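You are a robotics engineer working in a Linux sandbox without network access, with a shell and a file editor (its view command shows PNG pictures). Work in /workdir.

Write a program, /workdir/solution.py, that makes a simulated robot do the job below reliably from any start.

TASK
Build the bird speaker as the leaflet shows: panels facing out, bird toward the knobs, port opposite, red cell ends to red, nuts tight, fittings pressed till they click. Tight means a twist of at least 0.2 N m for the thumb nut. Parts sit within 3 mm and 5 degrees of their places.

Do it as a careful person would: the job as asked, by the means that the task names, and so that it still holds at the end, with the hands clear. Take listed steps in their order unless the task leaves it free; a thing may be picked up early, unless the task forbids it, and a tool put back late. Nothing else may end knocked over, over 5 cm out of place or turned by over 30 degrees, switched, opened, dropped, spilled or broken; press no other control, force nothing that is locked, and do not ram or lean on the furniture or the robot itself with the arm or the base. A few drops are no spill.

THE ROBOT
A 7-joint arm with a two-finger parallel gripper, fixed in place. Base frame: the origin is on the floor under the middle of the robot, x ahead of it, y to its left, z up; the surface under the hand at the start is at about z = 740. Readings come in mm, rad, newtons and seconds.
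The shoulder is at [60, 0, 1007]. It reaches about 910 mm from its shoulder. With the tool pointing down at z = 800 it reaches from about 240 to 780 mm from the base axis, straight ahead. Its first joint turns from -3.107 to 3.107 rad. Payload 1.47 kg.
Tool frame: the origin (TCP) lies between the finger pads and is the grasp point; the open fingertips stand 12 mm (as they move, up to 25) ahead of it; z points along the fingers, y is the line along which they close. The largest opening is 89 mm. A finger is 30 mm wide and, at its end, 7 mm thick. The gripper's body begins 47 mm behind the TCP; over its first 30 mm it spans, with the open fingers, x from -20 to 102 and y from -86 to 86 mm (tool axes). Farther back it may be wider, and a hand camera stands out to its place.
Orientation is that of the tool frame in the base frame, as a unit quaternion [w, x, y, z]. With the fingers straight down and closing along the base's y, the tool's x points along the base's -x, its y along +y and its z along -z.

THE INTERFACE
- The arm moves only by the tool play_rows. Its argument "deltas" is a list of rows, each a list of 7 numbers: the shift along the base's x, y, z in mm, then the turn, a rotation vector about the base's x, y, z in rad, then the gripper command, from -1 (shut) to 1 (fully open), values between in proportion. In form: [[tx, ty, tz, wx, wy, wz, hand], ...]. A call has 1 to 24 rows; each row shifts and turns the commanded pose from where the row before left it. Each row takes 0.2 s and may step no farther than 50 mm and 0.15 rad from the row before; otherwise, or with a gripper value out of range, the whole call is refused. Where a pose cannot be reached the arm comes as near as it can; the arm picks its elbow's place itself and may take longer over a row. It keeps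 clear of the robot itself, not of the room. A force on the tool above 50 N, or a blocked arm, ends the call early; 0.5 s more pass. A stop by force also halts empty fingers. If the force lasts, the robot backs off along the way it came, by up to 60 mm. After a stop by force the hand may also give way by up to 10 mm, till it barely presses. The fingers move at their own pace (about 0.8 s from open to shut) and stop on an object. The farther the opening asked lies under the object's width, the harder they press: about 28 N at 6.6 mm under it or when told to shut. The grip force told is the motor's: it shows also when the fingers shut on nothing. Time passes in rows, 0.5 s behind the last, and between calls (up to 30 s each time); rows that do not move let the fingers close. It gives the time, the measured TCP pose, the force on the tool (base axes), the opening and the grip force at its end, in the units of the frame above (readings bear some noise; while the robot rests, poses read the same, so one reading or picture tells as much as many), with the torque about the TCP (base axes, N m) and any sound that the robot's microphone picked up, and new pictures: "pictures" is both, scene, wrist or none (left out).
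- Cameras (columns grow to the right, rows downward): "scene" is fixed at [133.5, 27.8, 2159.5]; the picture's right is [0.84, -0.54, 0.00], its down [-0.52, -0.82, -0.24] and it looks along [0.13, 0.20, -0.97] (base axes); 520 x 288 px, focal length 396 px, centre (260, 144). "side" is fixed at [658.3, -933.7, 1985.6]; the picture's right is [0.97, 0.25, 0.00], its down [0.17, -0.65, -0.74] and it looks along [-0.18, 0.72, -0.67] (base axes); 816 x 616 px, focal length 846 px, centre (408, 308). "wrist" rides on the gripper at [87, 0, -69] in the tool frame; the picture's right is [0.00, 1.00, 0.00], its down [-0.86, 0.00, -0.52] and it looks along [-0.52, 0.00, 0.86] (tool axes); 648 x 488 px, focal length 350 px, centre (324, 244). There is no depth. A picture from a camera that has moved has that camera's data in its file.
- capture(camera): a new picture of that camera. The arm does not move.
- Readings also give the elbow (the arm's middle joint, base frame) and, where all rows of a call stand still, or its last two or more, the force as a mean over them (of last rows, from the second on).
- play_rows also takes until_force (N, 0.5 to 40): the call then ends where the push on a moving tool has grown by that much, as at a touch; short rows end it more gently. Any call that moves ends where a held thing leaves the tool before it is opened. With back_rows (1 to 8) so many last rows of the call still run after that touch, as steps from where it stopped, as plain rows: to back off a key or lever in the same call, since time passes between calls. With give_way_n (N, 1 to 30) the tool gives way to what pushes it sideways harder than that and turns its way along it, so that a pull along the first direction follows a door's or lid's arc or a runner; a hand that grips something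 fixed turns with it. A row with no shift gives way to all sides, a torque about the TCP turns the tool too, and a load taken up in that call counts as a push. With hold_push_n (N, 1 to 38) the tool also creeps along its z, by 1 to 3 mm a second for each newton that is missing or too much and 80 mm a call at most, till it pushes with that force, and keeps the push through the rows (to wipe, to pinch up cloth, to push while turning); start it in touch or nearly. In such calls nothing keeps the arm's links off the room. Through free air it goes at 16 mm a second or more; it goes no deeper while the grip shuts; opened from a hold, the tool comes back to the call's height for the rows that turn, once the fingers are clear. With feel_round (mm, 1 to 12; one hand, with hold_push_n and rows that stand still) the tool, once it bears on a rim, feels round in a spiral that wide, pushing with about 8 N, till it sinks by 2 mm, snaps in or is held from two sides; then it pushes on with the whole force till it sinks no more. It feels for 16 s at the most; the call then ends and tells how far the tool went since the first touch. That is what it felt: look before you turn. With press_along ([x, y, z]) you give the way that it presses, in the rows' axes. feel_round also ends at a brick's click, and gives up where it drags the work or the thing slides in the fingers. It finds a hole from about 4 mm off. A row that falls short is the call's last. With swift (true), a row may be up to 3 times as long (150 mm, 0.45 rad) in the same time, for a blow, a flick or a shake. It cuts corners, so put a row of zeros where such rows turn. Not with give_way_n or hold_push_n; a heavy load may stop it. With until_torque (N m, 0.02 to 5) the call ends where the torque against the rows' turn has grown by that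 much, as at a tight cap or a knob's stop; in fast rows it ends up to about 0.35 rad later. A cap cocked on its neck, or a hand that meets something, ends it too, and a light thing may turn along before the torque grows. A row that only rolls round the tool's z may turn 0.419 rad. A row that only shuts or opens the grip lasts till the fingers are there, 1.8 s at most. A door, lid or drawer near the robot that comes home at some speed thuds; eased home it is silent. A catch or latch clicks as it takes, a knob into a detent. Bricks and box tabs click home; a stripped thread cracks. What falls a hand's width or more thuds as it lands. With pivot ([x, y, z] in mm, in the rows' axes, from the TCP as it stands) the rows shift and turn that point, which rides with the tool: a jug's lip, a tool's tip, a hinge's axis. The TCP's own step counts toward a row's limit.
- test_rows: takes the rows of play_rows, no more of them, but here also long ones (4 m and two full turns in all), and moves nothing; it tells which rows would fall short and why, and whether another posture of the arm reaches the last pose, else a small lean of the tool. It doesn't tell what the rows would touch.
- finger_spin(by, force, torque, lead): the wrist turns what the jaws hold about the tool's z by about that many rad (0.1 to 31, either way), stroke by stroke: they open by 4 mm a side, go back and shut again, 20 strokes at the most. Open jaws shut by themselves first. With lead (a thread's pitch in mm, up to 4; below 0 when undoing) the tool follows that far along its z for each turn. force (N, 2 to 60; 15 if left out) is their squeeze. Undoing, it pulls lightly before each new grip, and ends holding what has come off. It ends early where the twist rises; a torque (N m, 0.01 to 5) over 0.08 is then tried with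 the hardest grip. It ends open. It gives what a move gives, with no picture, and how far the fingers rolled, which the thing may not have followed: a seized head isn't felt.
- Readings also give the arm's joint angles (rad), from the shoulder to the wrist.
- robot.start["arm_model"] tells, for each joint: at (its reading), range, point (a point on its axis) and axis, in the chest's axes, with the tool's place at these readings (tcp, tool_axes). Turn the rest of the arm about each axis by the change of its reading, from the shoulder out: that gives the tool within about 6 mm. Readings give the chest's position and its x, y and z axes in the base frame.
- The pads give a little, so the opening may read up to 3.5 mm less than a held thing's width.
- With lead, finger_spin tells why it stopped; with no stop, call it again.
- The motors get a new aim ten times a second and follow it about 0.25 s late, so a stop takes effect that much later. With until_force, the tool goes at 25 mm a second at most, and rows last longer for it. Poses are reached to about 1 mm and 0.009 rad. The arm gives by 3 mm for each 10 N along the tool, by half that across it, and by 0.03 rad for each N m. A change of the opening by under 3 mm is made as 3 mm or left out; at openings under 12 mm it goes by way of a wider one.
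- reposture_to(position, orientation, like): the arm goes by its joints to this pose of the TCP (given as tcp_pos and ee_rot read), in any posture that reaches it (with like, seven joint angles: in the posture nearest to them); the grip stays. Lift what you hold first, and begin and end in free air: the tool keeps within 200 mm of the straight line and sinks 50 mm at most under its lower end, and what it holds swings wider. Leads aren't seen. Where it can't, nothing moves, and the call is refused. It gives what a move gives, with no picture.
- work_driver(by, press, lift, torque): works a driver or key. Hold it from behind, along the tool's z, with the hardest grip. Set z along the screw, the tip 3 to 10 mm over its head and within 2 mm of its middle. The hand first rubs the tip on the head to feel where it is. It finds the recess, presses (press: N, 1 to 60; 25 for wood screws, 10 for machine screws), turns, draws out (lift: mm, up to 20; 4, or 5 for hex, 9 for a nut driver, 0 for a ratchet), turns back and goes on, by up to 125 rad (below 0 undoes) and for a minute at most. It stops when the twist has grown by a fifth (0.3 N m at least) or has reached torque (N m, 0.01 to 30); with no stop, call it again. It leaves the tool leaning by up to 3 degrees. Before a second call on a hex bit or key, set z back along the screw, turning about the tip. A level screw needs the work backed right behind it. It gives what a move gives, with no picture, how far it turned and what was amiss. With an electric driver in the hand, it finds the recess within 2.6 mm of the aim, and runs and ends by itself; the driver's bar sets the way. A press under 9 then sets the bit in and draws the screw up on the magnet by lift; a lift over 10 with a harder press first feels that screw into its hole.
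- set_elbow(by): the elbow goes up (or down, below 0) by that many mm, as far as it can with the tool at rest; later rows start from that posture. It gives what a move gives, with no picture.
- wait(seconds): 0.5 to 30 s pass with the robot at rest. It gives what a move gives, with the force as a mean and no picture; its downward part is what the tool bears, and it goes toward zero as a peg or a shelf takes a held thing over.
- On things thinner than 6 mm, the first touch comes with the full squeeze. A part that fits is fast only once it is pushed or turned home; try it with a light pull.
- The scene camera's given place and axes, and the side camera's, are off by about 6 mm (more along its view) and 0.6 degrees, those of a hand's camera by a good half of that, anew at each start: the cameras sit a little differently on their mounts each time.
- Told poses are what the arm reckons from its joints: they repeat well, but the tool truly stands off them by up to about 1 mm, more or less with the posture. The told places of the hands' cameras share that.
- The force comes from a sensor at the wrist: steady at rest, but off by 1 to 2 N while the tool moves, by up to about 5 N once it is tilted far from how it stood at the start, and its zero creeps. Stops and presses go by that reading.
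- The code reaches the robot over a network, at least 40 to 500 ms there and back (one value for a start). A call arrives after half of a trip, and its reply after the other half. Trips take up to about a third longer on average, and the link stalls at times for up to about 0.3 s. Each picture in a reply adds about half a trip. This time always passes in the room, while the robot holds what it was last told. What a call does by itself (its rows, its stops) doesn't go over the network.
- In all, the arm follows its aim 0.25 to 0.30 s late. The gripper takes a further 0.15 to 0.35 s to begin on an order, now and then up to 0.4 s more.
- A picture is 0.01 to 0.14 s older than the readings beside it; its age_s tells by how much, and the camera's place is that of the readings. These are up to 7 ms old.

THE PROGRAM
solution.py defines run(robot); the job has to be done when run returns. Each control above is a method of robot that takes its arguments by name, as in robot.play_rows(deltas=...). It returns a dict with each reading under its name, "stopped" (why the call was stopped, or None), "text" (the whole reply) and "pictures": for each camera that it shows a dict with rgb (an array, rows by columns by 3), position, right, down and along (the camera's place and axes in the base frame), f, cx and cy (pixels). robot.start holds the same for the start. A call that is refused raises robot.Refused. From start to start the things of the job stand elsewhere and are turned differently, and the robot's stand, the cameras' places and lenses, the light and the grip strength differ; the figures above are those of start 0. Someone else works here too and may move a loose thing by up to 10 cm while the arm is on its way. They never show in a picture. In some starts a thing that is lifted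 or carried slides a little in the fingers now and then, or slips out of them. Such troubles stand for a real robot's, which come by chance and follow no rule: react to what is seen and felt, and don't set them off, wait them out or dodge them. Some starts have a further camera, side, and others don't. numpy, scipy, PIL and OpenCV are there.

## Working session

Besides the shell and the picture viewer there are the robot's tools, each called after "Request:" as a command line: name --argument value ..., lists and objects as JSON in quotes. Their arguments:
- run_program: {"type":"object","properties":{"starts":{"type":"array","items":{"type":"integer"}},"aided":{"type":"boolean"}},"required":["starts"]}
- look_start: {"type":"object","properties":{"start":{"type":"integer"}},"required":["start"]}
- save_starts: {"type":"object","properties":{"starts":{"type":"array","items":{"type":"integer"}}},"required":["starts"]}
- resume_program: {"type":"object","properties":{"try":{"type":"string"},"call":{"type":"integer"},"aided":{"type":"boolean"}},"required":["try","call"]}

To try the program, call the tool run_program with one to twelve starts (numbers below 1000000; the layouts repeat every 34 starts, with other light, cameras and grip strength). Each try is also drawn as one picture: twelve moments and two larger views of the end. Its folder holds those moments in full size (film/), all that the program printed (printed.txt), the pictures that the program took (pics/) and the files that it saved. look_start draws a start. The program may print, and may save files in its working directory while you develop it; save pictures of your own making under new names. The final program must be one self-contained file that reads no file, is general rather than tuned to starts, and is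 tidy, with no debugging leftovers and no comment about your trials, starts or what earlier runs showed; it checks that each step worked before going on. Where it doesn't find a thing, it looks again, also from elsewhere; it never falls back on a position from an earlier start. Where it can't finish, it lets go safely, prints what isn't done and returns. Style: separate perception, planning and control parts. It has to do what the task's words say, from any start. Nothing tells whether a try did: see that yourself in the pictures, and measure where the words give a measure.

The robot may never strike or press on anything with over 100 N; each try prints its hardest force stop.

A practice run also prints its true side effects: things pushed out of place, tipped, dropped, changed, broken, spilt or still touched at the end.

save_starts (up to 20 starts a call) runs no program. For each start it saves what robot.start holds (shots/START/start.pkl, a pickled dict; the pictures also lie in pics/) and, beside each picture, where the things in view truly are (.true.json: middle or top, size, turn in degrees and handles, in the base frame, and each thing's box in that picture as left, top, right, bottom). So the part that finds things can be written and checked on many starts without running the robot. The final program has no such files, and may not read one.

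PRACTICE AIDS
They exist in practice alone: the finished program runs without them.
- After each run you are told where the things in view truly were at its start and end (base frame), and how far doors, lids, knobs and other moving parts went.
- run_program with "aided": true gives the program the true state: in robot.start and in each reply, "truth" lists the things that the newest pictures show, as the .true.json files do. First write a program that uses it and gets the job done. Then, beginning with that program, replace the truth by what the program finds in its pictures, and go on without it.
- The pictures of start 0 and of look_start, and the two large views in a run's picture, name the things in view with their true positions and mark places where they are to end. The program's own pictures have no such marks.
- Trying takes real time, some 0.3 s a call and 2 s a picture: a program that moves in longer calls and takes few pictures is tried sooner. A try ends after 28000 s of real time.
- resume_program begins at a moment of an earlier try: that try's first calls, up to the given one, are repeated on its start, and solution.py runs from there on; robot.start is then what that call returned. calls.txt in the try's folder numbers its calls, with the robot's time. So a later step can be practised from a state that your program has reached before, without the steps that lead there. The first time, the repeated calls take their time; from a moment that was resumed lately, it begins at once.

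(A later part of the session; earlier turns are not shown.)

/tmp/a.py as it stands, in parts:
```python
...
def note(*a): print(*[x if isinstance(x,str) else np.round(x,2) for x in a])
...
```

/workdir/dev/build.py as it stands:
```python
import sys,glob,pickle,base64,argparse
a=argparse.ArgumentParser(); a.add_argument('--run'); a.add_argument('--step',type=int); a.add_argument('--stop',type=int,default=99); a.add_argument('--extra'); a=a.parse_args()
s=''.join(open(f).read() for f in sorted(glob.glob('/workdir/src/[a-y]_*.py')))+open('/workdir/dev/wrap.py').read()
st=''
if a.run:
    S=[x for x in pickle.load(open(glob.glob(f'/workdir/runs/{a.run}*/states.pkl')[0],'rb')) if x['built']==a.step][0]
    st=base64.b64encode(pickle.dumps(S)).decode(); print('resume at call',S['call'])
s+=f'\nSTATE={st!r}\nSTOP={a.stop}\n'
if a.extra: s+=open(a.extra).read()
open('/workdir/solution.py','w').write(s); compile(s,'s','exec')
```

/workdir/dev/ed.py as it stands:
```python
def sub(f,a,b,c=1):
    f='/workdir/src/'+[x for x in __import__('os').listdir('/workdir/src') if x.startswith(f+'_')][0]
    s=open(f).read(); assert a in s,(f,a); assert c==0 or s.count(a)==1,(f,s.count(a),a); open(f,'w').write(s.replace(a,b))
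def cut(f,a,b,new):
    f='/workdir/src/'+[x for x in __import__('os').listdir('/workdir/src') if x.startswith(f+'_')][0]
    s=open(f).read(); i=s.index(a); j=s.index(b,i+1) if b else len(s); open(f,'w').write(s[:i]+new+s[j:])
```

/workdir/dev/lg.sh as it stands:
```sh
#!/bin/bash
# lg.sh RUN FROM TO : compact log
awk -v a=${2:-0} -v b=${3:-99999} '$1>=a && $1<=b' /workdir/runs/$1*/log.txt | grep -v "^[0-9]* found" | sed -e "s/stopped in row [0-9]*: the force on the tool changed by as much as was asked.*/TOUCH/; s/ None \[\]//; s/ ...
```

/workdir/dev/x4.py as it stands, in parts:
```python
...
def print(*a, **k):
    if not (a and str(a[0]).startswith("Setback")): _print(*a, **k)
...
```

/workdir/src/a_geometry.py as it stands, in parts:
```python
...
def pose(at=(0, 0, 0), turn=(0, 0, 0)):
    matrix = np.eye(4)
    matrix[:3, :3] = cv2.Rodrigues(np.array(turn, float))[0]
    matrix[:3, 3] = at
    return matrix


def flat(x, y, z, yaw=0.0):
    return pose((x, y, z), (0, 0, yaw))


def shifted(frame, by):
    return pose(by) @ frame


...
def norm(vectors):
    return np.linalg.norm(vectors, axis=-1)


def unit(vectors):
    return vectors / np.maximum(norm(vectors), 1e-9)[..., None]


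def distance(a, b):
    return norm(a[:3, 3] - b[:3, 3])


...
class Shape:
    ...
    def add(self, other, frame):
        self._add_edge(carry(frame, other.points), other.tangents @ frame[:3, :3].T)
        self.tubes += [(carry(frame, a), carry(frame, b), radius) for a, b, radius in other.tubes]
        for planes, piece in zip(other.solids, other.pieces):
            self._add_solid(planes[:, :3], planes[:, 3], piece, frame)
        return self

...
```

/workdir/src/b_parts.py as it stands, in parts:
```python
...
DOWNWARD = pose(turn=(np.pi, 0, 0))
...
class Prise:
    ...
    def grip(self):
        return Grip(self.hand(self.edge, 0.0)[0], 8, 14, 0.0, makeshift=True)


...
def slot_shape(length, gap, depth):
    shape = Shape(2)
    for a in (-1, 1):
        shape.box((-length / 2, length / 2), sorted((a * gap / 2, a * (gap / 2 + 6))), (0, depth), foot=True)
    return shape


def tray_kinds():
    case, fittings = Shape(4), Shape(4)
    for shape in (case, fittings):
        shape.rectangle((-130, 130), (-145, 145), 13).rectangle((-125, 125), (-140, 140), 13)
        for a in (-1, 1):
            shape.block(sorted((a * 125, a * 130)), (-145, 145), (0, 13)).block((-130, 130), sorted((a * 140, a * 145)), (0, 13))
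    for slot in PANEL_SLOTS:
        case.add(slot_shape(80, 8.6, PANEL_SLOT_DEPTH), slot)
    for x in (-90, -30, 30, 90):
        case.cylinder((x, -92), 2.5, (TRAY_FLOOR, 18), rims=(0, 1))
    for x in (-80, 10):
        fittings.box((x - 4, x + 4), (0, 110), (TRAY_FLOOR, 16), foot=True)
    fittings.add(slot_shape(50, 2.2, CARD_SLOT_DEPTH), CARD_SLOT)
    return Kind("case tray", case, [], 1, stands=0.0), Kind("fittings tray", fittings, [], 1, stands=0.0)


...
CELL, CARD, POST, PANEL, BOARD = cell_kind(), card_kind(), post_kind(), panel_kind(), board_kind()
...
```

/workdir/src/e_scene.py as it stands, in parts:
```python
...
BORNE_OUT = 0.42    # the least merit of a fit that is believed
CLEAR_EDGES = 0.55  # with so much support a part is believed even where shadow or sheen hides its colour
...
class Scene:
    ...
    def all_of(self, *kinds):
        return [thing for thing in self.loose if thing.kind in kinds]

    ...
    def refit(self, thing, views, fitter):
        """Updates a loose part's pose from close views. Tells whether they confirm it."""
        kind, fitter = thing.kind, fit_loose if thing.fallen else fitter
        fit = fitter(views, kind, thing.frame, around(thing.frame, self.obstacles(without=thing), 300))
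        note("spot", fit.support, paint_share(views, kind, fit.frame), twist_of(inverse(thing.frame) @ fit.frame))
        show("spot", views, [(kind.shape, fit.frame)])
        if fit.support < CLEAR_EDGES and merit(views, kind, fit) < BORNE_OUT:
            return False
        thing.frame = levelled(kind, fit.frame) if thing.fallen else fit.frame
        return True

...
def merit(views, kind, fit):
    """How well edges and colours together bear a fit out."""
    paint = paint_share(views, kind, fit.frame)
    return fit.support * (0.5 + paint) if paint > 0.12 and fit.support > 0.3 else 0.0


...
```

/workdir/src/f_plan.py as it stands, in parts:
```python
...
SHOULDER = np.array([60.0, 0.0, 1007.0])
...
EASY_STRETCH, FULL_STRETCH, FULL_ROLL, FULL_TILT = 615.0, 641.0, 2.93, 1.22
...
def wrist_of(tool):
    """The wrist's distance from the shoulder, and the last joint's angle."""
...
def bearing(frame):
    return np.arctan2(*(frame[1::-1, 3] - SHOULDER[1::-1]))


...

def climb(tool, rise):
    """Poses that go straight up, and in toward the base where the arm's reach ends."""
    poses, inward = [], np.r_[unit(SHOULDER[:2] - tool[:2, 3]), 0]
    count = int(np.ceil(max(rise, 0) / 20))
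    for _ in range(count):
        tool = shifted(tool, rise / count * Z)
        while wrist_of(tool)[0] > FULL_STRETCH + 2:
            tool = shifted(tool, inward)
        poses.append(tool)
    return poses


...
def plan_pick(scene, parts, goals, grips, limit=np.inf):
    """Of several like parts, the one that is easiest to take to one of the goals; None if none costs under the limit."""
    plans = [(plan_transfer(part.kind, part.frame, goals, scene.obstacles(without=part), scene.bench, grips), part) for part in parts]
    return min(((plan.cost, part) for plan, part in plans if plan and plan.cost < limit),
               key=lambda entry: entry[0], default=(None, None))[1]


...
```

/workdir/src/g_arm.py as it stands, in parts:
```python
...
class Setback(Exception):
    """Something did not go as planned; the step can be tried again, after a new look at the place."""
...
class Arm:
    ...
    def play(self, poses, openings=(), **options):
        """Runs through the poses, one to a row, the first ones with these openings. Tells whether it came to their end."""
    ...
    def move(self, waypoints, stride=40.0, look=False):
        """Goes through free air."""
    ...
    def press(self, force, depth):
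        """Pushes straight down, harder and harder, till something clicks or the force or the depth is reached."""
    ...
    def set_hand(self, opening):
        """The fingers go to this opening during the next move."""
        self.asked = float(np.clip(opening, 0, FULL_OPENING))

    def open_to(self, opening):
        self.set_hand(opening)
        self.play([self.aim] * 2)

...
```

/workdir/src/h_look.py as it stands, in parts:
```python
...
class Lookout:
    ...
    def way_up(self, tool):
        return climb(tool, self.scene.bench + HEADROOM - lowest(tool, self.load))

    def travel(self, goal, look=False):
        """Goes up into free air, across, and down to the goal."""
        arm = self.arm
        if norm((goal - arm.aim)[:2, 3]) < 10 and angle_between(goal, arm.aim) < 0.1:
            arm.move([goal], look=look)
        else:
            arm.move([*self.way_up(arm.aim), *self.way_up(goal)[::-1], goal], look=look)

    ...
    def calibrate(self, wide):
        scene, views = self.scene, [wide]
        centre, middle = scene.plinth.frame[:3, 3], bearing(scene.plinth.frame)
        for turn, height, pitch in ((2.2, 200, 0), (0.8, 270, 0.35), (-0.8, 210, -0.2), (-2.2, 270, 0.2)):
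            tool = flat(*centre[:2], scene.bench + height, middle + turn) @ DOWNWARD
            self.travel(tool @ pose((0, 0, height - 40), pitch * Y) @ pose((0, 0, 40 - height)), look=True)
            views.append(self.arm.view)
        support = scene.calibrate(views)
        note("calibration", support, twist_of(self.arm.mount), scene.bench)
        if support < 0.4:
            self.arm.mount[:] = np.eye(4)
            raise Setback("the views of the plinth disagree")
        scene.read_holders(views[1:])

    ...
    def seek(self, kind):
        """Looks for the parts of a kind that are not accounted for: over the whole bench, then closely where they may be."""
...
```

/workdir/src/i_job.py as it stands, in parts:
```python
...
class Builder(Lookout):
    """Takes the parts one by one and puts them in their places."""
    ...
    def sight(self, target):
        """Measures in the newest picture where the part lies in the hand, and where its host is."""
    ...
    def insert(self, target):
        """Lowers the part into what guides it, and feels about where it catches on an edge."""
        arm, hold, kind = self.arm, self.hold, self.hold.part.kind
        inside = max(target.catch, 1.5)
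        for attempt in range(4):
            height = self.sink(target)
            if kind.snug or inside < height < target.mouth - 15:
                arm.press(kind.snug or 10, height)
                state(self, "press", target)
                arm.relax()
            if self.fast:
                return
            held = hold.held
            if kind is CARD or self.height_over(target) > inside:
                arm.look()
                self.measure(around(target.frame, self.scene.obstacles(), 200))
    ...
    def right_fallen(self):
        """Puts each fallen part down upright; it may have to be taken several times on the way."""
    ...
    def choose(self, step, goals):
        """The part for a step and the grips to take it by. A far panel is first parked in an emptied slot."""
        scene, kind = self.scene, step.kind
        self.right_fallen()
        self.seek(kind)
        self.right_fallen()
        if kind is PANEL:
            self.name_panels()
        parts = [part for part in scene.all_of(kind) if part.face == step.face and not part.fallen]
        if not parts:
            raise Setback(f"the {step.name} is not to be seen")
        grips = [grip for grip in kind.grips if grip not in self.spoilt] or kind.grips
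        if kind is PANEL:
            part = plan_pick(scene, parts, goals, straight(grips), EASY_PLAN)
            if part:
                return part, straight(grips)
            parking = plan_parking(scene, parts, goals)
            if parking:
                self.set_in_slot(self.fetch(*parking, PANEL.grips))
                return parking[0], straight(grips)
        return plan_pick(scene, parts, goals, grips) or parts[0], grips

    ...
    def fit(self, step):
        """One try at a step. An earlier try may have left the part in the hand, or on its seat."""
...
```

```bash
cd /workdir; W=150 dev/lg.sh 041_start14 260 900 | grep -v " down \| press \| round \| measured \| held " | cut -c1-120 | head -90
```

```text
312 SETBACK the amplifier card does not go in None
318 plinth 0.65 [-0.3 -0.3 1.2 | 0 0 -2]
319 plinth 0.72 [0.4 -0.7 1.2 | -0 0 1]
320 plinth 0.71 [0.6 0.3 2.2 | 0 0 0]
323 aimed [-0.2 -0.2 10.2 | 2 4 -2] [-0.3 -0.3 3.9] c2 w1.5
378 SETBACK the amplifier card does not go in None
386 plinth 0.54 [-0.5 -0.4 1.4 | -0 -0 2]
387 fittings tray 0.61 [0.7 0.1 0.1 | 0 0 5]
388 fittings tray 0.48 [-2.0 0.8 -0.0 | 0 -0 -1]
392 aimed [-0.3 -0.2 13.1 | 2 -0 1] [0.3 0.4 0.1] c2 w1.5
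428 SETBACK the amplifier card does not go in None
436 plinth 0.70 [-1.0 0.8 0.5 | 0 0 -2]
437 fittings tray 0.68 [3.3 -2.8 0.0 | -0 -0 -0]
438 fittings tray 0.47 [-0.1 0.2 0.2 | -0 0 1]
442 aimed [-0.1 -0.1 13.1 | -0 4 -1] [0. 0.6 0. ] c2 w1.5
473 plan 0.43 0.00 0.00 0.00
474 afresh 0.68 1.01
474 spot 0.72 0.89 [-0.3 0.0 -0.1 | 24 0 1]
478 grip 1.50 24.00 [ 0. 0. -0.2] [0.1 0.2 0.5 | -3 -2 -3]
481 plinth 0.75 [0.0 0.2 0.5 | 0 0 -0]
482 plinth 0.70 [0.5 0.3 0.8 | 0 0 1]
487 aimed [-0.2 0.3 9.4 | 6 4 1] [0.3 0.1 0.1] c2 w1.5
536 SETBACK the amplifier card does not go in None
542 plinth 0.67 [-0.3 -0.6 0.6 | 0 0 -0]
543 plinth 0.75 [0.6 -0.0 1.0 | -0 0 0]
544 plinth 0.71 [0.0 0.1 1.5 | 0 0 0]
546 aimed [-0.1 -0.1 9.7 | 4 3 0] [-0.9 -0.1 1.8] c2 w1.5
593 SETBACK the amplifier card does not go in None
599 plinth 0.58 [-0.6 -0.5 0.0 | 0 0 0]
600 fittings tray 0.63 [-1.4 0.2 0.2 | 0 0 1]
601 fittings tray 0.50 [-0.5 0.0 -0.1 | -0 -0 -12]
604 aimed [-0.1 0.1 13.6 | -0 -1 5] [-0.4 -0.2 1.8] c2 w1.5
641 SETBACK the amplifier card does not go in None
649 plinth 0.70 [-0.4 0.3 0.7 | 0 0 -2]
650 fittings tray 0.76 [6.2 -3.3 -0.1 | -0 -0 6]
651 fittings tray 0.44 [-4.1 -0.6 -0.0 | 0 0 -15]
651 SETBACK the fittings tray is not where it was seen None
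658 fittings tray 0.60 [-4.6 0.9 1.3 | -0 0 3]
663 laid [0.1 -2.9 -2.6 | 0 3 -3] [-0.4 -0.2 0.9]
669 search amplifier card 0.94 [478.4 225.1 757.6] 102.81
669 search amplifier card 0.94 [478.4 225.1 757.6] 102.81
669 spot 0.68 0.96 [-4.2 1.9 0.1 | -0 -0 -3]
669 afresh 0.43 0.94
669 spot 0.67 0.91 [-5.2 -1.5 -0.2 | -0 -0 0]
669 spot 0.59 0.91 [-4.0 -2.2 0.1 | 0 -0 -0]
669 spot 0.59 0.94 [-4.4 -1.5 0.1 | 0 -0 -0]
669 spot 0.64 0.90 [-5.5 -1.9 0.2 | 0 -0 -0]
669 spot 0.59 0.97 [-3.9 -0.5 0.1 | 0 0 -0]
669 spot 0.64 0.97 [-3.3 -1.8 0.2 | -0 0 -0]
669 spot 0.66 0.97 [-3.5 -1.8 0.1 | 0 -0 -0]
674 search amplifier card 0.76 [478.8 225.6 756. ] 102.24
674 search amplifier card 0.76 [478.9 225.5 756. ] 102.47
674 plan 17.74 3.85 0.00 0.65
676 spot 0.62 0.91 [0.0 0.6 -1.4 | -18 7 7]
682 grip 59.90 27.60 [ 1.1 -0.7 3.9] [-0.3 -0.3 -0.8 | 5 1 -5]
685 fittings tray 0.72 [0.0 2.0 0.3 | 0 -0 2]
686 fittings tray 0.39 [-4.0 11.1 0.1 | 0 0 33]
686 SETBACK the fittings tray is not where it was seen None
693 fittings tray 0.56 [-0.0 -2.5 0.5 | -0 0 -7]
694 fittings tray 0.70 [-0.2 2.4 0.3 | 0 -0 6]
695 fittings tray 0.34 [-5.6 12.5 0.0 | -0 -0 64]
695 SETBACK the fittings tray is not where it was seen None
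702 fittings tray 0.56 [0.3 -2.2 0.6 | -0 0 -6]
706 laid [-0.1 2.4 0.3 | 2 -0 -2] [0. 0.1 0.5]
712 search amplifier card 1.04 [296.8 342.8 753.6] 90.52
712 search amplifier card 0.96 [296.8 342.8 753.6] 90.52
712 spot 0.50 0.95 [4.6 0.9 0.0 | 0 -0 -0]
712 spot 0.48 0.97 [4.2 1.3 0.0 | 0 -0 0]
718 search amplifier card 0.73 [296.2 342.7 753.7] 89.39
718 search amplifier card 0.73 [296.2 342.7 753.7] 89.39
720 plan 2.54 0.40 0.00 0.79
721 spot 0.60 0.91 [-2.0 -1.0 -1.1 | 1 -6 -4]
725 grip 59.90 27.60 [-0.2 0.3 0. ] [0.6 0.1 -0.0 | 1 2 -2]
729 fittings tray 0.49 [-1.4 4.8 -0.1 | -0 0 9]
730 fittings tray 0.48 [-0.3 2.1 0.1 | 0 0 -3]
734 aimed [0.1 -0.0 13.3 | 2 -2 2] [-0.1 -0.2 -0.4] c2 w59.9
778 SETBACK the amplifier card does not go in None
779 fittings tray 0.63 [2.1 -9.9 0.3 | 0 -0 3]
780 fittings tray 0.47 [1.7 3.8 0.1 | 0 -0 -6]
784 aimed [0.2 0.2 13.0 | 0 2 -3] [-0.2 -0.1 0.2] c2 w59.9
829 SETBACK the amplifier card does not go in None
836 plinth 0.71 [0.2 0.2 0.5 | 0 0 1]
840 laid [0.0 0.2 0.5 | -3 -0 -3] [0.2 0.3 0.9]
846 search amplifier card 1.02 [298.2 341.2 752.3] 91.07
846 search amplifier card 0.98 [298.2 341.3 751.7] 91.51
846 spot 0.63 0.96 [-9.1 -7.3 0.1 | 0 -0 -0]
846 spot 0.64 0.97 [-10.3 -7.5 0.1 | 0 -0 0]
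852 search amplifier card 0.87 [298.2 341.9 748.7] 89.89
852 search amplifier card 0.82 [298.1 341.8 749.4] 89.94
```

```bash
cd /workdir; W=150 dev/lg.sh 041_start4 | awk '/===== 12/{f=1} /===== 16/{f=0} f' | grep -v " down \| press \| round \| measured \| held \| spin \|plinth\|aimed" | cut -c1-120 | head -110
```

```text
345 ===== 12 thumb nut t 699.20
345 plan 3.45 0.00 0.00 0.00
346 spot 0.75 0.91 [-0.6 -0.2 0.0 | -0 0 -0]
350 grip 26.00 27.90 [0. 0.1 0.1] [0.4 -0.5 -0.4 | -4 0 -0]
385 seated 0.79 0.80 [-0.1 0.2 0.7 | 0 -5 -0]
385 ===== 13 thumb nut t 1069.40
385 plan 3.46 0.00 0.00 0.00
386 spot 0.53 0.03 [-0.0 0.0 -0.0 | -0 -0 -0]
386 SETBACK the thumb nut is not where it was seen [351.37 248.41 746.46]
391 spot 0.86 0.97 [-0.0 0.1 0.1 | -0 -0 -0]
391 spot 0.79 0.97 [0.0 0.2 0.0 | 0 -0 0]
391 spot 0.86 0.94 [-0.1 0.1 0.1 | -0 -0 0]
391 spot 0.80 0.95 [-0.1 0.1 0.1 | -0 -0 0]
391 plan 3.44 0.00 0.00 0.00
392 spot 0.55 0.39 [-0.2 -0.1 0.0 | -0 -0 -0]
397 grip 26.00 27.90 [ 0.1 -0.1 -0.2] [-0.3 0.6 0.2 | -2 -1 -0]
398 SETBACK the thumb nut has left the fingers None
405 search thumb nut 1.31 [381.7 213.4 755. ] 0.00
405 search thumb nut 1.26 [381.9 213.4 755.6] 2.23
405 spot 0.77 0.97 [-0.0 0.0 0.1 | 0 -0 -0]
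405 spot 0.82 0.97 [-0.0 0.0 0.1 | 0 -0 -0]
405 spot 0.80 0.94 [0.2 -0.2 0.1 | 0 0 0]
405 spot 0.78 0.95 [0.0 -0.1 0.1 | 0 -0 0]
411 search thumb nut 1.17 [381.8 213.4 755.1] 0.00
411 search thumb nut 1.10 [381.9 213.3 755.2] 0.95
411 plan 3.01 0.00 0.00 0.00
412 spot 0.55 0.56 [-0.2 -0.1 -0.0 | -0 -0 -0]
416 grip 25.60 27.30 [ 0.1 -0.2 0.1] [0.1 -0.4 -0.3 | -1 2 -0]
435 seated 0.77 0.47 [-0.1 0.1 1.0 | 1 -4 -0]
435 ===== 14 thumb nut t 1373.50
435 plan 3.43 0.00 0.00 0.00
436 spot 0.53 0.01 [0.1 0.0 -0.0 | -0 -0 -0]
436 SETBACK the thumb nut is not where it was seen [351.19 248.54 746.65]
441 spot 0.79 0.97 [0.1 -0.2 0.0 | -0 -0 0]
441 spot 0.85 0.93 [0.1 -0.1 0.0 | -0 -0 0]
441 spot 0.78 0.97 [-0.1 0.3 0.1 | -0 -0 -0]
441 plan 3.45 0.00 0.00 0.00
442 spot 0.54 0.01 [0.1 0.2 -0.0 | 0 -0 0]
442 SETBACK the thumb nut is not where it was seen [351.3 248.46 746.68]
447 spot 0.80 0.97 [-0.0 0.2 -0.0 | 0 -0 -0]
447 spot 0.85 0.96 [-0.0 0.1 0.0 | -0 -0 0]
447 spot 0.80 0.95 [0.1 -0.1 0.0 | -0 0 0]
447 plan 3.43 0.00 0.00 0.00
448 spot 0.52 0.01 [0.1 -0.2 0.0 | -0 -0 0]
448 SETBACK the thumb nut is not where it was seen [351.25 248.59 746.7 ]
453 spot 0.79 0.97 [0.1 -0.3 0.1 | 0 -0 0]
453 spot 0.86 0.93 [0.1 -0.2 0.1 | -0 -0 -0]
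453 spot 0.80 0.95 [-0.0 -0.1 0.1 | -0 -0 0]
453 plan 3.43 0.00 0.00 0.00
454 spot 0.53 0.00 [-0.2 0.2 -0.0 | -0 -0 0]
454 SETBACK the thumb nut is not where it was seen [351.36 248.34 746.8 ]
459 spot 0.78 0.97 [-0.0 0.1 -0.0 | -0 -0 0]
459 spot 0.86 0.92 [-0.1 0.1 0.0 | -0 -0 0]
459 spot 0.79 0.97 [-0.0 0.0 0.1 | -0 0 -0]
459 plan 3.44 0.00 0.00 0.00
460 spot 0.55 0.00 [-0.1 0.2 0.0 | 0 -0 -0]
460 SETBACK the thumb nut is not where it was seen [351.26 248.46 746.8 ]
465 spot 0.79 0.97 [-0.0 0.1 0.0 | -0 -0 0]
465 spot 0.85 0.92 [-0.0 0.0 0.0 | 0 -0 -0]
465 spot 0.79 0.96 [-0.2 0.1 0.1 | -0 0 0]
465 plan 3.42 0.00 0.00 0.00
466 spot 0.55 0.01 [0.0 -0.1 0.0 | -0 -0 -0]
470 grip 26.00 27.70 [-0.1 0.3 -0.3] [-0.2 0.4 -0.2 | 2 1 -0]
500 seated 0.70 0.91 [-0.0 0.0 1.5 | 0 -1 -0]
500 ===== 15 thumb nut t 1790.30
500 plan 4.42 0.00 0.00 0.00
501 spot 0.74 0.48 [-0.1 0.2 -0.0 | -0 0 0]
505 grip 26.00 27.60 [ 0. -0.3 0.1] [0.5 -0.1 -0.1 | -1 -2 3]
539 seated 0.79 0.80 [-0.0 0.3 0.9 | -5 -2 -0]
```

```bash
cd /workdir; python3 - <<'EOF'
import cv2,glob,numpy as np
ims=[cv2.resize(cv2.imread(glob.glob(f'runs/041_start14/o_{n:04d}_*sight.jpg')[0])[200:900,250:1050],None,fx=.8,fy=.8,interpolation=cv2.INTER_AREA) for n in (225,730)]
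cv2.imwrite('v/m.png',np.hstack(ims))
EOF
```

```text
(no output)
```

View /workdir/v/m.png

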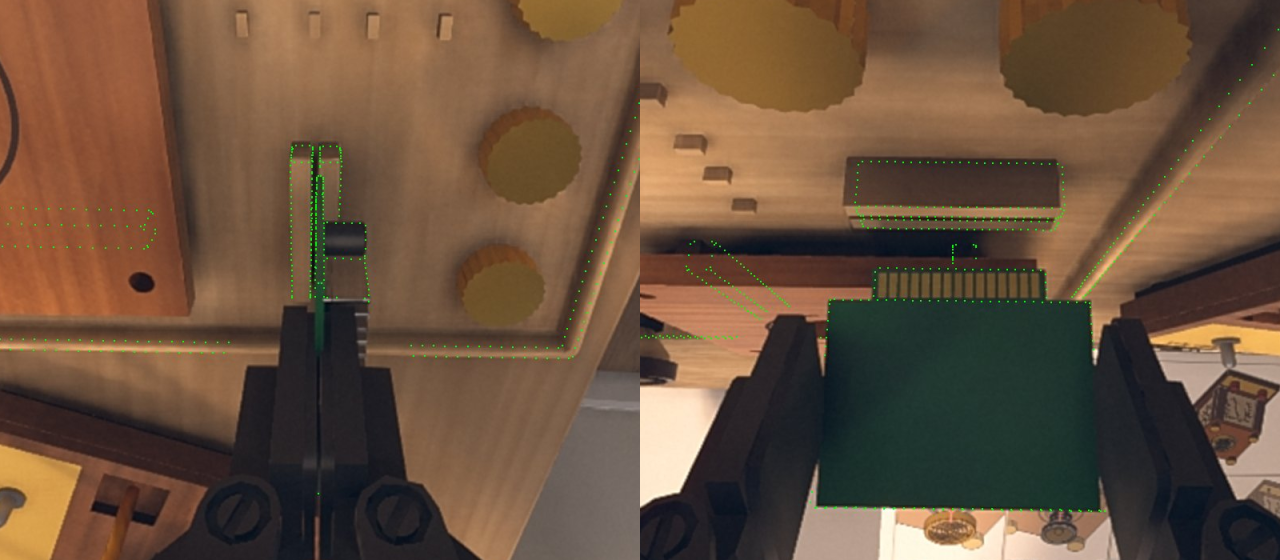

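```bash
cd /workdir/dev; cat > /tmp/e.py <<'EOF'
from ed import *
sub('b','slot_shape(50, 2.2','slot_shape(52, 2.2')
sub('f','''def climb(tool, rise):
    """Poses that go straight up, and in toward the base where the arm's reach ends."""
    poses, inward = [], np.r_[unit(SHOULDER[:2] - tool[:2, 3]), 0]
    count = int(np.ceil(max(rise, 0) / 20))
    for _ in range(count):
        tool = shifted(tool, rise / count * Z)
        while wrist_of(tool)[0] > FULL_STRETCH + 2:
            tool = shifted(tool, inward)
        poses.append(tool)
    return poses
''','''def drawn_in(tool, stretch):
    """The pose, shifted toward the base till the arm is stretched no farther than this."""
    inward = np.r_[unit(SHOULDER[:2] - tool[:2, 3]), 0]
    while wrist_of(tool)[0] > stretch and norm(SHOULDER[:2] - tool[:2, 3]) > 200:
        tool = shifted(tool, inward)
    return tool


def climb(tool, rise):
    """Poses that go straight up, and in toward the base where the arm's reach ends."""
    poses, count = [], int(np.ceil(max(rise, 0) / 20))
    for _ in range(count):
        tool = drawn_in(shifted(tool, rise / count * Z), FULL_STRETCH + 2)
        poses.append(tool)
    return poses
''')
sub('h','''            self.travel(tool @ pose((0, 0, height - 40), pitch * Y) @ pose((0, 0, 40 - height)), look=True)
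''','''            tool = tool @ pose((0, 0, height - 40), pitch * Y) @ pose((0, 0, 40 - height))
            self.travel(drawn_in(tool, EASY_STRETCH + 10), look=True)
''')
sub('i','arm.press(kind.snug or 10, height)','arm.press(kind.snug * (1 + attempt / 3) or 10, height)')
sub('e','''        if fit.support < CLEAR_EDGES and merit(views, kind, fit) < BORNE_OUT:
''','''        unmoved = distance(fit.frame, thing.frame) < 1
        if fit.support < (BORNE_OUT if unmoved else CLEAR_EDGES) and merit(views, kind, fit) < BORNE_OUT:
''')
sub('i','''        scene, kind = self.scene, step.kind
        self.right_fallen()
        self.seek(kind)
        self.right_fallen()
''','''        scene, kind = self.scene, step.kind
        self.seek(kind)
        if kind is CARD:    # its socket takes it more readily than its slot does
            grips = [grip for grip in CARD.fall.grips if grip not in self.spoilt]
            part = plan_pick(scene, [part for part in scene.all_of(CARD) if part.fallen], goals, grips)
            if part:
                return part, grips
        self.right_fallen()
''')
EOF
PYTHONPATH=. python3 /tmp/e.py; cd ..; cat > /tmp/t.py <<'EOF'
exec(open('/workdir/dev/core.py').read())
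for c in ((374,539),(466,512),(480,540),(230,400),(440,448)):
  for turn, height, pitch in ((2.2, 200, 0), (0.8, 270, 0.35), (-0.8, 210, -0.2), (-2.2, 270, 0.2)):
    tool = flat(*c, 740 + height, bearing(pose((*c,0))) + turn) @ DOWNWARD
    tool = tool @ pose((0, 0, height - 40), pitch * Y) @ pose((0, 0, 40 - height))
    t=drawn_in(tool,625); print(c,round(wrist_of(tool)[0]),round(distance(t,tool)),round(wrist_of(t)[1],2),end=' | ')
  print()
EOF
python3 /tmp/t.py; sed -n '/def choose/,/def bring/p' src/i_job.py
```

```text
(374, 539) 577 0 -2.2 | (374, 539) 496 0 -1.19 | (374, 539) 639 15 0.7 | (374, 539) 658 37 2.32 | 
(466, 512) 605 0 -2.2 | (466, 512) 522 0 -1.16 | (466, 512) 667 45 0.7 | (466, 512) 685 66 2.32 | 
(480, 540) 634 10 -2.2 | (480, 540) 550 0 -1.13 | (480, 540) 696 75 0.7 | (480, 540) 714 97 2.32 | 
(230, 400) 401 0 -2.2 | (230, 400) 343 0 -1.32 | (230, 400) 464 0 0.62 | (230, 400) 491 0 2.4 | 
(440, 448) 542 0 -2.2 | (440, 448) 465 0 -1.21 | (440, 448) 605 0 0.68 | (440, 448) 625 1 2.32 | 
    def choose(self, step, goals):
        """The part for a step and the grips to take it by. A far panel is first parked in an emptied slot."""
        scene, kind = self.scene, step.kind
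        self.seek(kind)
        if kind is CARD:    # its socket takes it more readily than its slot does
            grips = [grip for grip in CARD.fall.grips if grip not in self.spoilt]
            part = plan_pick(scene, [part for part in scene.all_of(CARD) if part.fallen], goals, grips)
            if part:
                return part, grips
        self.right_fallen()
        if kind is PANEL:
            self.name_panels()
        parts = [part for part in scene.all_of(kind) if part.face == step.face and not part.fallen]
        if not parts:
            raise Setback(f"the {step.name} is not to be seen")
        grips = [grip for grip in kind.grips if grip not in self.spoilt] or kind.grips
        if kind is PANEL:
            part = plan_pick(scene, parts, goals, straight(grips), EASY_PLAN)
            if part:
                return part, straight(grips)
            parking = plan_parking(scene, parts, goals)
            if parking:
                self.set_in_slot(self.fetch(*parking, PANEL.grips))
                return parking[0], straight(grips)
        return plan_pick(scene, parts, goals, grips) or parts[0], grips

    def bring(self, step):
```

```bash
cd /workdir; cat > dev/x9.py <<'EOF'

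# practice only: lets some parts fall soon after they are lifted
_lift, _done, _rng = Builder.lift, set(), []
def _lift_and_drop(self, part, grip, held):
    _lift(self, part, grip, held)
    arm, scene = self.arm, self.scene
    if not _rng: _rng.append(np.random.default_rng(int(abs(arm.tool[0, 3] * 100)) + SEED))
    rng, key = _rng[0], len(scene.to_do)
    if key in _done: return
    _done.add(key)
    if rng.random() > ODDS.get(part.kind.name, ODDS["else"]): return
    rise = rng.choice([rng.uniform(5, 50), rng.uniform(50, 150)])
    arm.move(climb(arm.aim, rise))
    if rng.random() < 0.25:
        arm.move(self.way_up(arm.aim))
        arm.move([shifted(arm.aim, rng.uniform(0.1, 0.6) * (scene.plinth.frame - arm.aim)[:3, 3] * (1, 1, 0))])
    arm.set_hand(self.hold.grip.width + 4)
    shift, turn, P = 2 * Z + rng.normal(size=3) * 1.2 * (1, 1, 0), rng.normal(size=3) * 0.012, [arm.aim]
    for _ in range(4): P.append(shifted(pose(turn=turn) @ shifted(P[-1], -P[-1][:3, 3]), P[-1][:3, 3] + shift))
    arm.play(P[1:]); arm.open_to(0)
    note("DROPPED", part.kind.name, part.face, rise); _print(part.kind.name[-5:], end=" ")
    raise Setback("dropped")
Builder.lift = _lift_and_drop
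_print = print
def print(*a, **k):
    if not (a and str(a[0]).startswith(("Setback", "Not done", "The bird"))): _print(*a, **k)
EOF
(cat dev/x9.py; echo "SEED=1; ODDS={'else':0.25,'amplifier card':0.6,'post':0.15,'thumb nut':0.15,'top board':0.4,'loudspeaker':0.5,'grille':0.5}") > /tmp/x.py; python3 dev/build.py --extra /tmp/x.py
```

```text
(no output)
```

Request:
run_program --starts '[36,39,14,40,41,42]' --aided true

```text
start 36: the program ran to its end; ended at 6829 s after 1214 calls; force stops 0; side effects: none; picture: runs/042_start36/film.png
truly, at the start (base frame, mm): speaker plinth middle [447.0, 499.0, 809.0], turned -57.0 degrees; corner post middle [61.0, 711.0, 796.0], turned -44.0 degrees; corner post middle [104.0, 669.0, 796.0], turned 46.0 degrees; corner post middle [146.0, 628.0, 796.0], turned 46.0 degrees; corner post middle [189.0, 586.0, 796.0], turned -44.0 degrees; bird panel middle [152.0, 762.0, 793.0], turned -44.0 degrees; port panel middle [241.0, 682.0, 793.0], turned -44.0 degrees; rosette panel middle [214.0, 826.0, 793.0], turned -44.0 degrees; rosette panel middle [300.0, 742.0, 793.0], turned -44.0 degrees; top board middle [650.0, 335.0, 761.0], turned -48.0 degrees; small loudspeaker middle [754.0, 273.0, 764.0], turned -48.0 degrees; brass grille middle [700.0, 223.0, 752.0], turned -48.0 degrees; amplifier card middle [537.0, 292.0, 771.0], turned -48.0 degrees; battery cell middle [604.0, 240.0, 755.0], turned -49.0 degrees; wooden knob middle [653.0, 173.0, 754.0], turned -48.0 degrees; battery cell middle [578.0, 218.0, 755.0], turned -49.0 degrees
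truly, at the end (base frame, mm): speaker plinth middle [424.0, 470.0, 809.0], turned -56.0 degrees; corner post middle [61.0, 711.0, 796.0], turned -44.0 degrees; corner post middle [104.0, 669.0, 796.0], turned 46.0 degrees; corner post middle [146.0, 628.0, 796.0], turned 46.0 degrees; corner post middle [189.0, 586.0, 796.0], turned -44.0 degrees; bird panel middle [152.0, 762.0, 793.0], turned -44.0 degrees; port panel middle [241.0, 682.0, 793.0], turned -44.0 degrees; rosette panel middle [214.0, 826.0, 793.0], turned -44.0 degrees; rosette panel middle [300.0, 742.0, 793.0], turned -44.0 degrees; top board middle [650.0, 335.0, 761.0], turned -48.0 degrees; small loudspeaker middle [754.0, 273.0, 764.0], turned -48.0 degrees; brass grille middle [700.0, 223.0, 752.0], turned -48.0 degrees; amplifier card middle [330.0, 576.0, 746.0], turned -25.0 degrees; battery cell middle [469.0, 500.0, 776.0], turned -56.0 degrees; wooden knob middle [653.0, 173.0, 754.0], turned -48.0 degrees; battery cell middle [443.0, 482.0, 776.0], turned -56.0 degrees
 card built 2

start 39: the program ran to its end; ended at 2405 s after 791 calls; force stops 0; side effects: none; picture: runs/042_start39/film.png
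truly, at the start (base frame, mm): speaker plinth middle [349.0, 526.0, 809.0], turned -59.0 degrees; corner post middle [-14.0, 716.0, 796.0], turned -51.0 degrees; corner post middle [80.0, 676.0, 796.0], turned 131.0 degrees; corner post middle [45.0, 719.0, 796.0], turned -167.0 degrees; corner post middle [100.0, 577.0, 796.0], turned -51.0 degrees; bird panel middle [82.0, 756.0, 793.0], turned -51.0 degrees; port panel middle [162.0, 666.0, 793.0], turned -51.0 degrees; rosette panel middle [151.0, 813.0, 793.0], turned -51.0 degrees; rosette panel middle [227.0, 720.0, 793.0], turned -51.0 degrees; top board middle [527.0, 361.0, 761.0], turned -50.0 degrees; small loudspeaker middle [629.0, 296.0, 764.0], turned -50.0 degrees; brass grille middle [573.0, 247.0, 752.0], turned -50.0 degrees; amplifier card middle [413.0, 322.0, 771.0], turned -50.0 degrees; battery cell middle [477.0, 268.0, 755.0], turned -51.0 degrees; wooden knob middle [524.0, 199.0, 754.0], turned -50.0 degrees; battery cell middle [451.0, 246.0, 755.0], turned -51.0 degrees
truly, at the end (base frame, mm): speaker plinth middle [334.0, 503.0, 809.0], turned -59.0 degrees; corner post middle [374.0, 593.0, 809.0], turned -149.0 degrees; corner post middle [335.0, 439.0, 809.0], turned 31.0 degrees; corner post middle [431.0, 497.0, 809.0], turned 120.0 degrees; corner post middle [277.0, 535.0, 809.0], turned -58.0 degrees; bird panel middle [304.0, 486.0, 811.0], turned -59.0 degrees; port panel middle [404.0, 546.0, 811.0], turned 121.0 degrees; rosette panel middle [324.0, 566.0, 811.0], turned -149.0 degrees; rosette panel middle [384.0, 466.0, 811.0], turned 31.0 degrees; top board middle [354.0, 516.0, 864.0], turned -149.0 degrees; small loudspeaker middle [354.0, 516.0, 859.0],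 turned -20.0 degrees; brass grille middle [354.0, 516.0, 876.0], turned -92.0 degrees; amplifier card middle [323.0, 496.0, 790.0], turned -59.0 degrees; battery cell middle [380.0, 531.0, 776.0], turned -59.0 degrees; wooden knob middle [290.0, 430.0, 775.0], turned -173.0 degrees; battery cell middle [354.0, 515.0, 776.0], turned -59.0 degrees
eaker rille built 20

start 14: the program ran to its end; ended at 1024 s after 404 calls; force stops 0; side effects: none; picture: runs/042_start14/film.png
truly, at the start (base frame, mm): speaker plinth middle [301.0, 482.0, 809.0], turned 116.0 degrees; corner post middle [-27.0, 681.0, 796.0], turned -44.0 degrees; corner post middle [16.0, 639.0, 796.0], turned 46.0 degrees; corner post middle [60.0, 672.0, 796.0], turned -88.0 degrees; corner post middle [103.0, 556.0, 796.0], turned -44.0 degrees; bird panel middle [64.0, 732.0, 793.0], turned -44.0 degrees; port panel middle [154.0, 653.0, 793.0], turned -44.0 degrees; rosette panel middle [126.0, 797.0, 793.0], turned -44.0 degrees; rosette panel middle [213.0, 714.0, 793.0], turned -44.0 degrees; top board middle [503.0, 362.0, 761.0], turned -41.0 degrees; small loudspeaker middle [614.0, 314.0, 764.0], turned -41.0 degrees; brass grille middle [566.0, 257.0, 752.0], turned -41.0 degrees; amplifier card middle [396.0, 306.0, 771.0], turned -41.0 degrees; battery cell middle [469.0, 263.0, 755.0], turned -41.0 degrees; wooden knob middle [526.0, 202.0, 754.0], turned -41.0 degrees; battery cell middle [446.0, 237.0, 755.0], turned -41.0 degrees
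truly, at the end (base frame, mm): speaker plinth middle [301.0, 482.0, 809.0], turned 116.0 degrees; corner post middle [206.0, 497.0, 809.0], turned -64.0 degrees; corner post middle [306.0, 546.0, 809.0], turned -154.0 degrees; corner post middle [74.0, 641.0, 796.0], turned -91.0 degrees; corner post middle [355.0, 445.0, 809.0], turned 116.0 degrees; bird panel middle [63.0, 731.0, 793.0], turned -44.0 degrees; port panel middle [154.0, 653.0, 793.0], turned -44.0 degrees; rosette panel middle [126.0, 797.0, 793.0], turned -44.0 degrees; rosette panel middle [213.0, 714.0, 793.0], turned -44.0 degrees; top board middle [503.0, 362.0, 761.0], turned -41.0 degrees; small loudspeaker middle [613.0, 314.0, 764.0], turned -41.0 degrees; brass grille middle [566.0, 257.0, 752.0], turned -41.0 degrees; amplifier card middle [314.0, 487.0, 790.0], turned 115.0 degrees; battery cell middle [253.0, 458.0, 776.0], turned 116.0 degrees; wooden knob middle [526.0, 202.0, 754.0], turned -41.0 degrees; battery cell middle [281.0, 472.0, 776.0], turned 116.0 degrees
 card built 6

start 40: the program ran to its end; ended at 2153 s after 655 calls; force stops 0; side effects: none; picture: runs/042_start40/film.png
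truly, at the start (base frame, mm): speaker plinth middle [454.0, 443.0, 809.0], turned 155.0 degrees; corner post middle [84.0, 666.0, 796.0], turned -49.0 degrees; corner post middle [268.0, 689.0, 796.0], turned -154.0 degrees; corner post middle [174.0, 635.0, 796.0], turned 112.0 degrees; corner post middle [201.0, 529.0, 796.0], turned -49.0 degrees; bird panel middle [179.0, 708.0, 793.0], turned -49.0 degrees; port panel middle [261.0, 620.0, 793.0], turned -49.0 degrees; rosette panel middle [247.0, 766.0, 793.0], turned -49.0 degrees; rosette panel middle [325.0, 675.0, 793.0], turned -49.0 degrees; top board middle [680.0, 309.0, 761.0], turned -52.0 degrees; small loudspeaker middle [780.0, 241.0, 764.0], turned -52.0 degrees; brass grille middle [722.0, 194.0, 752.0], turned -52.0 degrees; amplifier card middle [565.0, 274.0, 771.0], turned -52.0 degrees; battery cell middle [627.0, 218.0, 755.0], turned -52.0 degrees; wooden knob middle [672.0, 148.0, 754.0], turned -52.0 degrees; battery cell middle [600.0, 197.0, 755.0], turned -52.0 degrees
truly, at the end (base frame, mm): speaker plinth middle [454.0, 443.0, 809.0], turned 155.0 degrees; corner post middle [418.0, 496.0, 809.0], turned -115.0 degrees; corner post middle [471.0, 347.0, 809.0], turned 66.0 degrees; corner post middle [519.0, 449.0, 809.0], turned 156.0 degrees; corner post middle [371.0, 394.0, 809.0], turned -25.0 degrees; bird panel middle [470.0, 475.0, 811.0], turned 155.0 degrees; port panel middle [420.0, 368.0, 811.0], turned -25.0 degrees; rosette panel middle [479.0, 399.0, 802.0], turned -14.0 degrees; rosette panel middle [392.0, 446.0, 811.0], turned -115.0 degrees; top board middle [678.0, 308.0, 761.0], turned -52.0 degrees; small loudspeaker middle [778.0, 240.0, 764.0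], turned -52.0 degrees; brass grille middle [721.0, 193.0, 752.0], turned -52.0 degrees; amplifier card middle [461.0, 456.0, 790.0], turned 156.0 degrees; battery cell middle [432.0, 394.0, 776.0], turned 155.0 degrees; wooden knob middle [671.0, 147.0, 754.0], turned -52.0 degrees; battery cell middle [445.0, 422.0, 776.0], turned 155.0 degrees
 card post built 10

start 41: the program ran to its end; ended at 2330 s after 694 calls; force stops 0; side effects: none; picture: runs/042_start41/film.png
truly, at the start (base frame, mm): speaker plinth middle [457.0, 489.0, 809.0], turned 60.0 degrees; corner post middle [111.0, 696.0, 796.0], turned -46.0 degrees; corner post middle [225.0, 628.0, 796.0], turned -128.0 degrees; corner post middle [198.0, 671.0, 796.0], turned 172.0 degrees; corner post middle [237.0, 567.0, 796.0], turned -46.0 degrees; bird panel middle [204.0, 744.0, 793.0], turned -46.0 degrees; port panel middle [291.0, 662.0, 793.0], turned -46.0 degrees; rosette panel middle [268.0, 807.0, 793.0], turned -46.0 degrees; rosette panel middle [352.0, 721.0, 793.0], turned -46.0 degrees; top board middle [679.0, 330.0, 761.0], turned -38.0 degrees; small loudspeaker middle [792.0, 288.0, 764.0], turned -38.0 degrees; brass grille middle [748.0, 229.0, 752.0], turned -38.0 degrees; amplifier card middle [576.0, 268.0, 771.0], turned -38.0 degrees; battery cell middle [650.0, 229.0, 755.0], turned -38.0 degrees; wooden knob middle [711.0, 172.0, 754.0], turned -38.0 degrees; battery cell middle [629.0, 202.0, 755.0], turned -38.0 degrees
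truly, at the end (base frame, mm): speaker plinth middle [442.0, 470.0, 809.0], turned 60.0 degrees; corner post middle [401.0, 558.0, 809.0], turned -120.0 degrees; corner post middle [442.0, 405.0, 809.0], turned 60.0 degrees; corner post middle [345.0, 461.0, 809.0], turned -30.0 degrees; corner post middle [498.0, 502.0, 809.0], turned 150.0 degrees; bird panel middle [473.0, 452.0, 811.0], turned 60.0 degrees; port panel middle [371.0, 511.0, 811.0], turned -121.0 degrees; rosette panel middle [392.0, 431.0, 811.0], turned -30.0 degrees; rosette panel middle [451.0, 532.0, 811.0], turned 150.0 degrees; top board middle [421.0, 482.0, 864.0], turned 60.0 degrees; small loudspeaker middle [422.0, 482.0, 859.0], turned 54.0 degrees; brass grille middle [421.0, 482.0, 876.0], turned 52.0 degrees; amplifier card middle [454.0, 463.0, 790.0], turned 60.0 degrees; battery cell middle [395.0, 496.0, 776.0], turned 60.0 degrees; wooden knob middle [528.0, 466.0, 775.0], turned 143.0 degrees; battery cell middle [422.0, 481.0, 776.0], turned 60.0 degrees
panel b nut eaker built 20

start 42: the program ran to its end; ended at 8523 s after 1569 calls; force stops 0; side effects: none; picture: runs/042_start42/film.png
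truly, at the start (base frame, mm): speaker plinth middle [395.0, 421.0, 809.0], turned -158.0 degrees; corner post middle [63.0, 617.0, 796.0], turned -43.0 degrees; corner post middle [117.0, 651.0, 796.0], turned -32.0 degrees; corner post middle [165.0, 598.0, 796.0], turned 50.0 degrees; corner post middle [194.0, 494.0, 796.0], turned -43.0 degrees; bird panel middle [153.0, 669.0, 793.0], turned -43.0 degrees; port panel middle [244.0, 591.0, 793.0], turned -43.0 degrees; rosette panel middle [215.0, 734.0, 793.0], turned -43.0 degrees; rosette panel middle [302.0, 652.0, 793.0], turned -43.0 degrees; top board middle [628.0, 265.0, 761.0], turned -51.0 degrees; small loudspeaker middle [730.0, 200.0, 764.0], turned -51.0 degrees; brass grille middle [674.0, 152.0, 752.0], turned -51.0 degrees; amplifier card middle [514.0, 227.0, 771.0], turned -51.0 degrees; battery cell middle [578.0, 173.0, 755.0], turned -51.0 degrees; wooden knob middle [625.0, 104.0, 754.0], turned -51.0 degrees; battery cell middle [552.0, 151.0, 755.0], turned -51.0 degrees
truly, at the end (base frame, mm): speaker plinth middle [395.0, 421.0, 809.0], turned -158.0 degrees; corner post middle [63.0, 617.0, 796.0], turned -43.0 degrees; corner post middle [117.0, 651.0, 796.0], turned -32.0 degrees; corner post middle [165.0, 598.0, 796.0], turned 50.0 degrees; corner post middle [194.0, 494.0, 796.0], turned -43.0 degrees; bird panel middle [153.0, 669.0, 793.0], turned -43.0 degrees; port panel middle [244.0, 591.0, 793.0], turned -43.0 degrees; rosette panel middle [215.0, 734.0, 793.0], turned -43.0 degrees; rosette panel middle [302.0, 652.0, 793.0], turned -43.0 degrees; top board middle [626.0, 266.0, 761.0], turned -51.0 degrees; small loudspeaker middle [728.0, 200.0, 764.0],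 turned -51.0 degrees; brass grille middle [672.0, 152.0, 752.0], turned -51.0 degrees; amplifier card middle [537.0, 418.0, 746.0], turned -49.0 degrees; battery cell middle [415.0, 372.0, 777.0], turned -158.0 degrees; wooden knob middle [623.0, 104.0, 754.0], turned -51.0 degrees; battery cell middle [403.0, 401.0, 776.0], turned -158.0 degrees
 card built 2
```

```bash
cd /workdir; ls; ls runs 2>/dev/null | tail -20; wc -l src/*.py; cat dev/lg.sh
```

```text
dev
pics
runs
shots
solution.py
src
start0
v
039_start0
040_start0
041_start1
041_start10
041_start14
041_start15
041_start16
041_start17
041_start18
041_start19
041_start2
041_start3
041_start4
041_start5
042_start14
042_start36
042_start39
042_start40
042_start41
042_start42
   244 src/a_geometry.py
   486 src/b_parts.py
   200 src/c_fit.py
   230 src/d_search.py
   309 src/e_scene.py
   304 src/f_plan.py
   177 src/g_arm.py
   171 src/h_look.py
   536 src/i_job.py
  2657 total
#!/bin/bash
# lg.sh RUN FROM TO : compact log
awk -v a=${2:-0} -v b=${3:-99999} '$1>=a && $1<=b' /workdir/runs/$1*/log.txt | grep -v "^[0-9]* found" | sed -e "s/stopped in row [0-9]*: the force on the tool changed by as much as was asked.*/TOUCH/; s/ None \[\]//; s/'mean force: [^']*',* *//; s/  */ /g; s/clicks /c/; s/, / /g" | cut -c1-${W:-210}
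```

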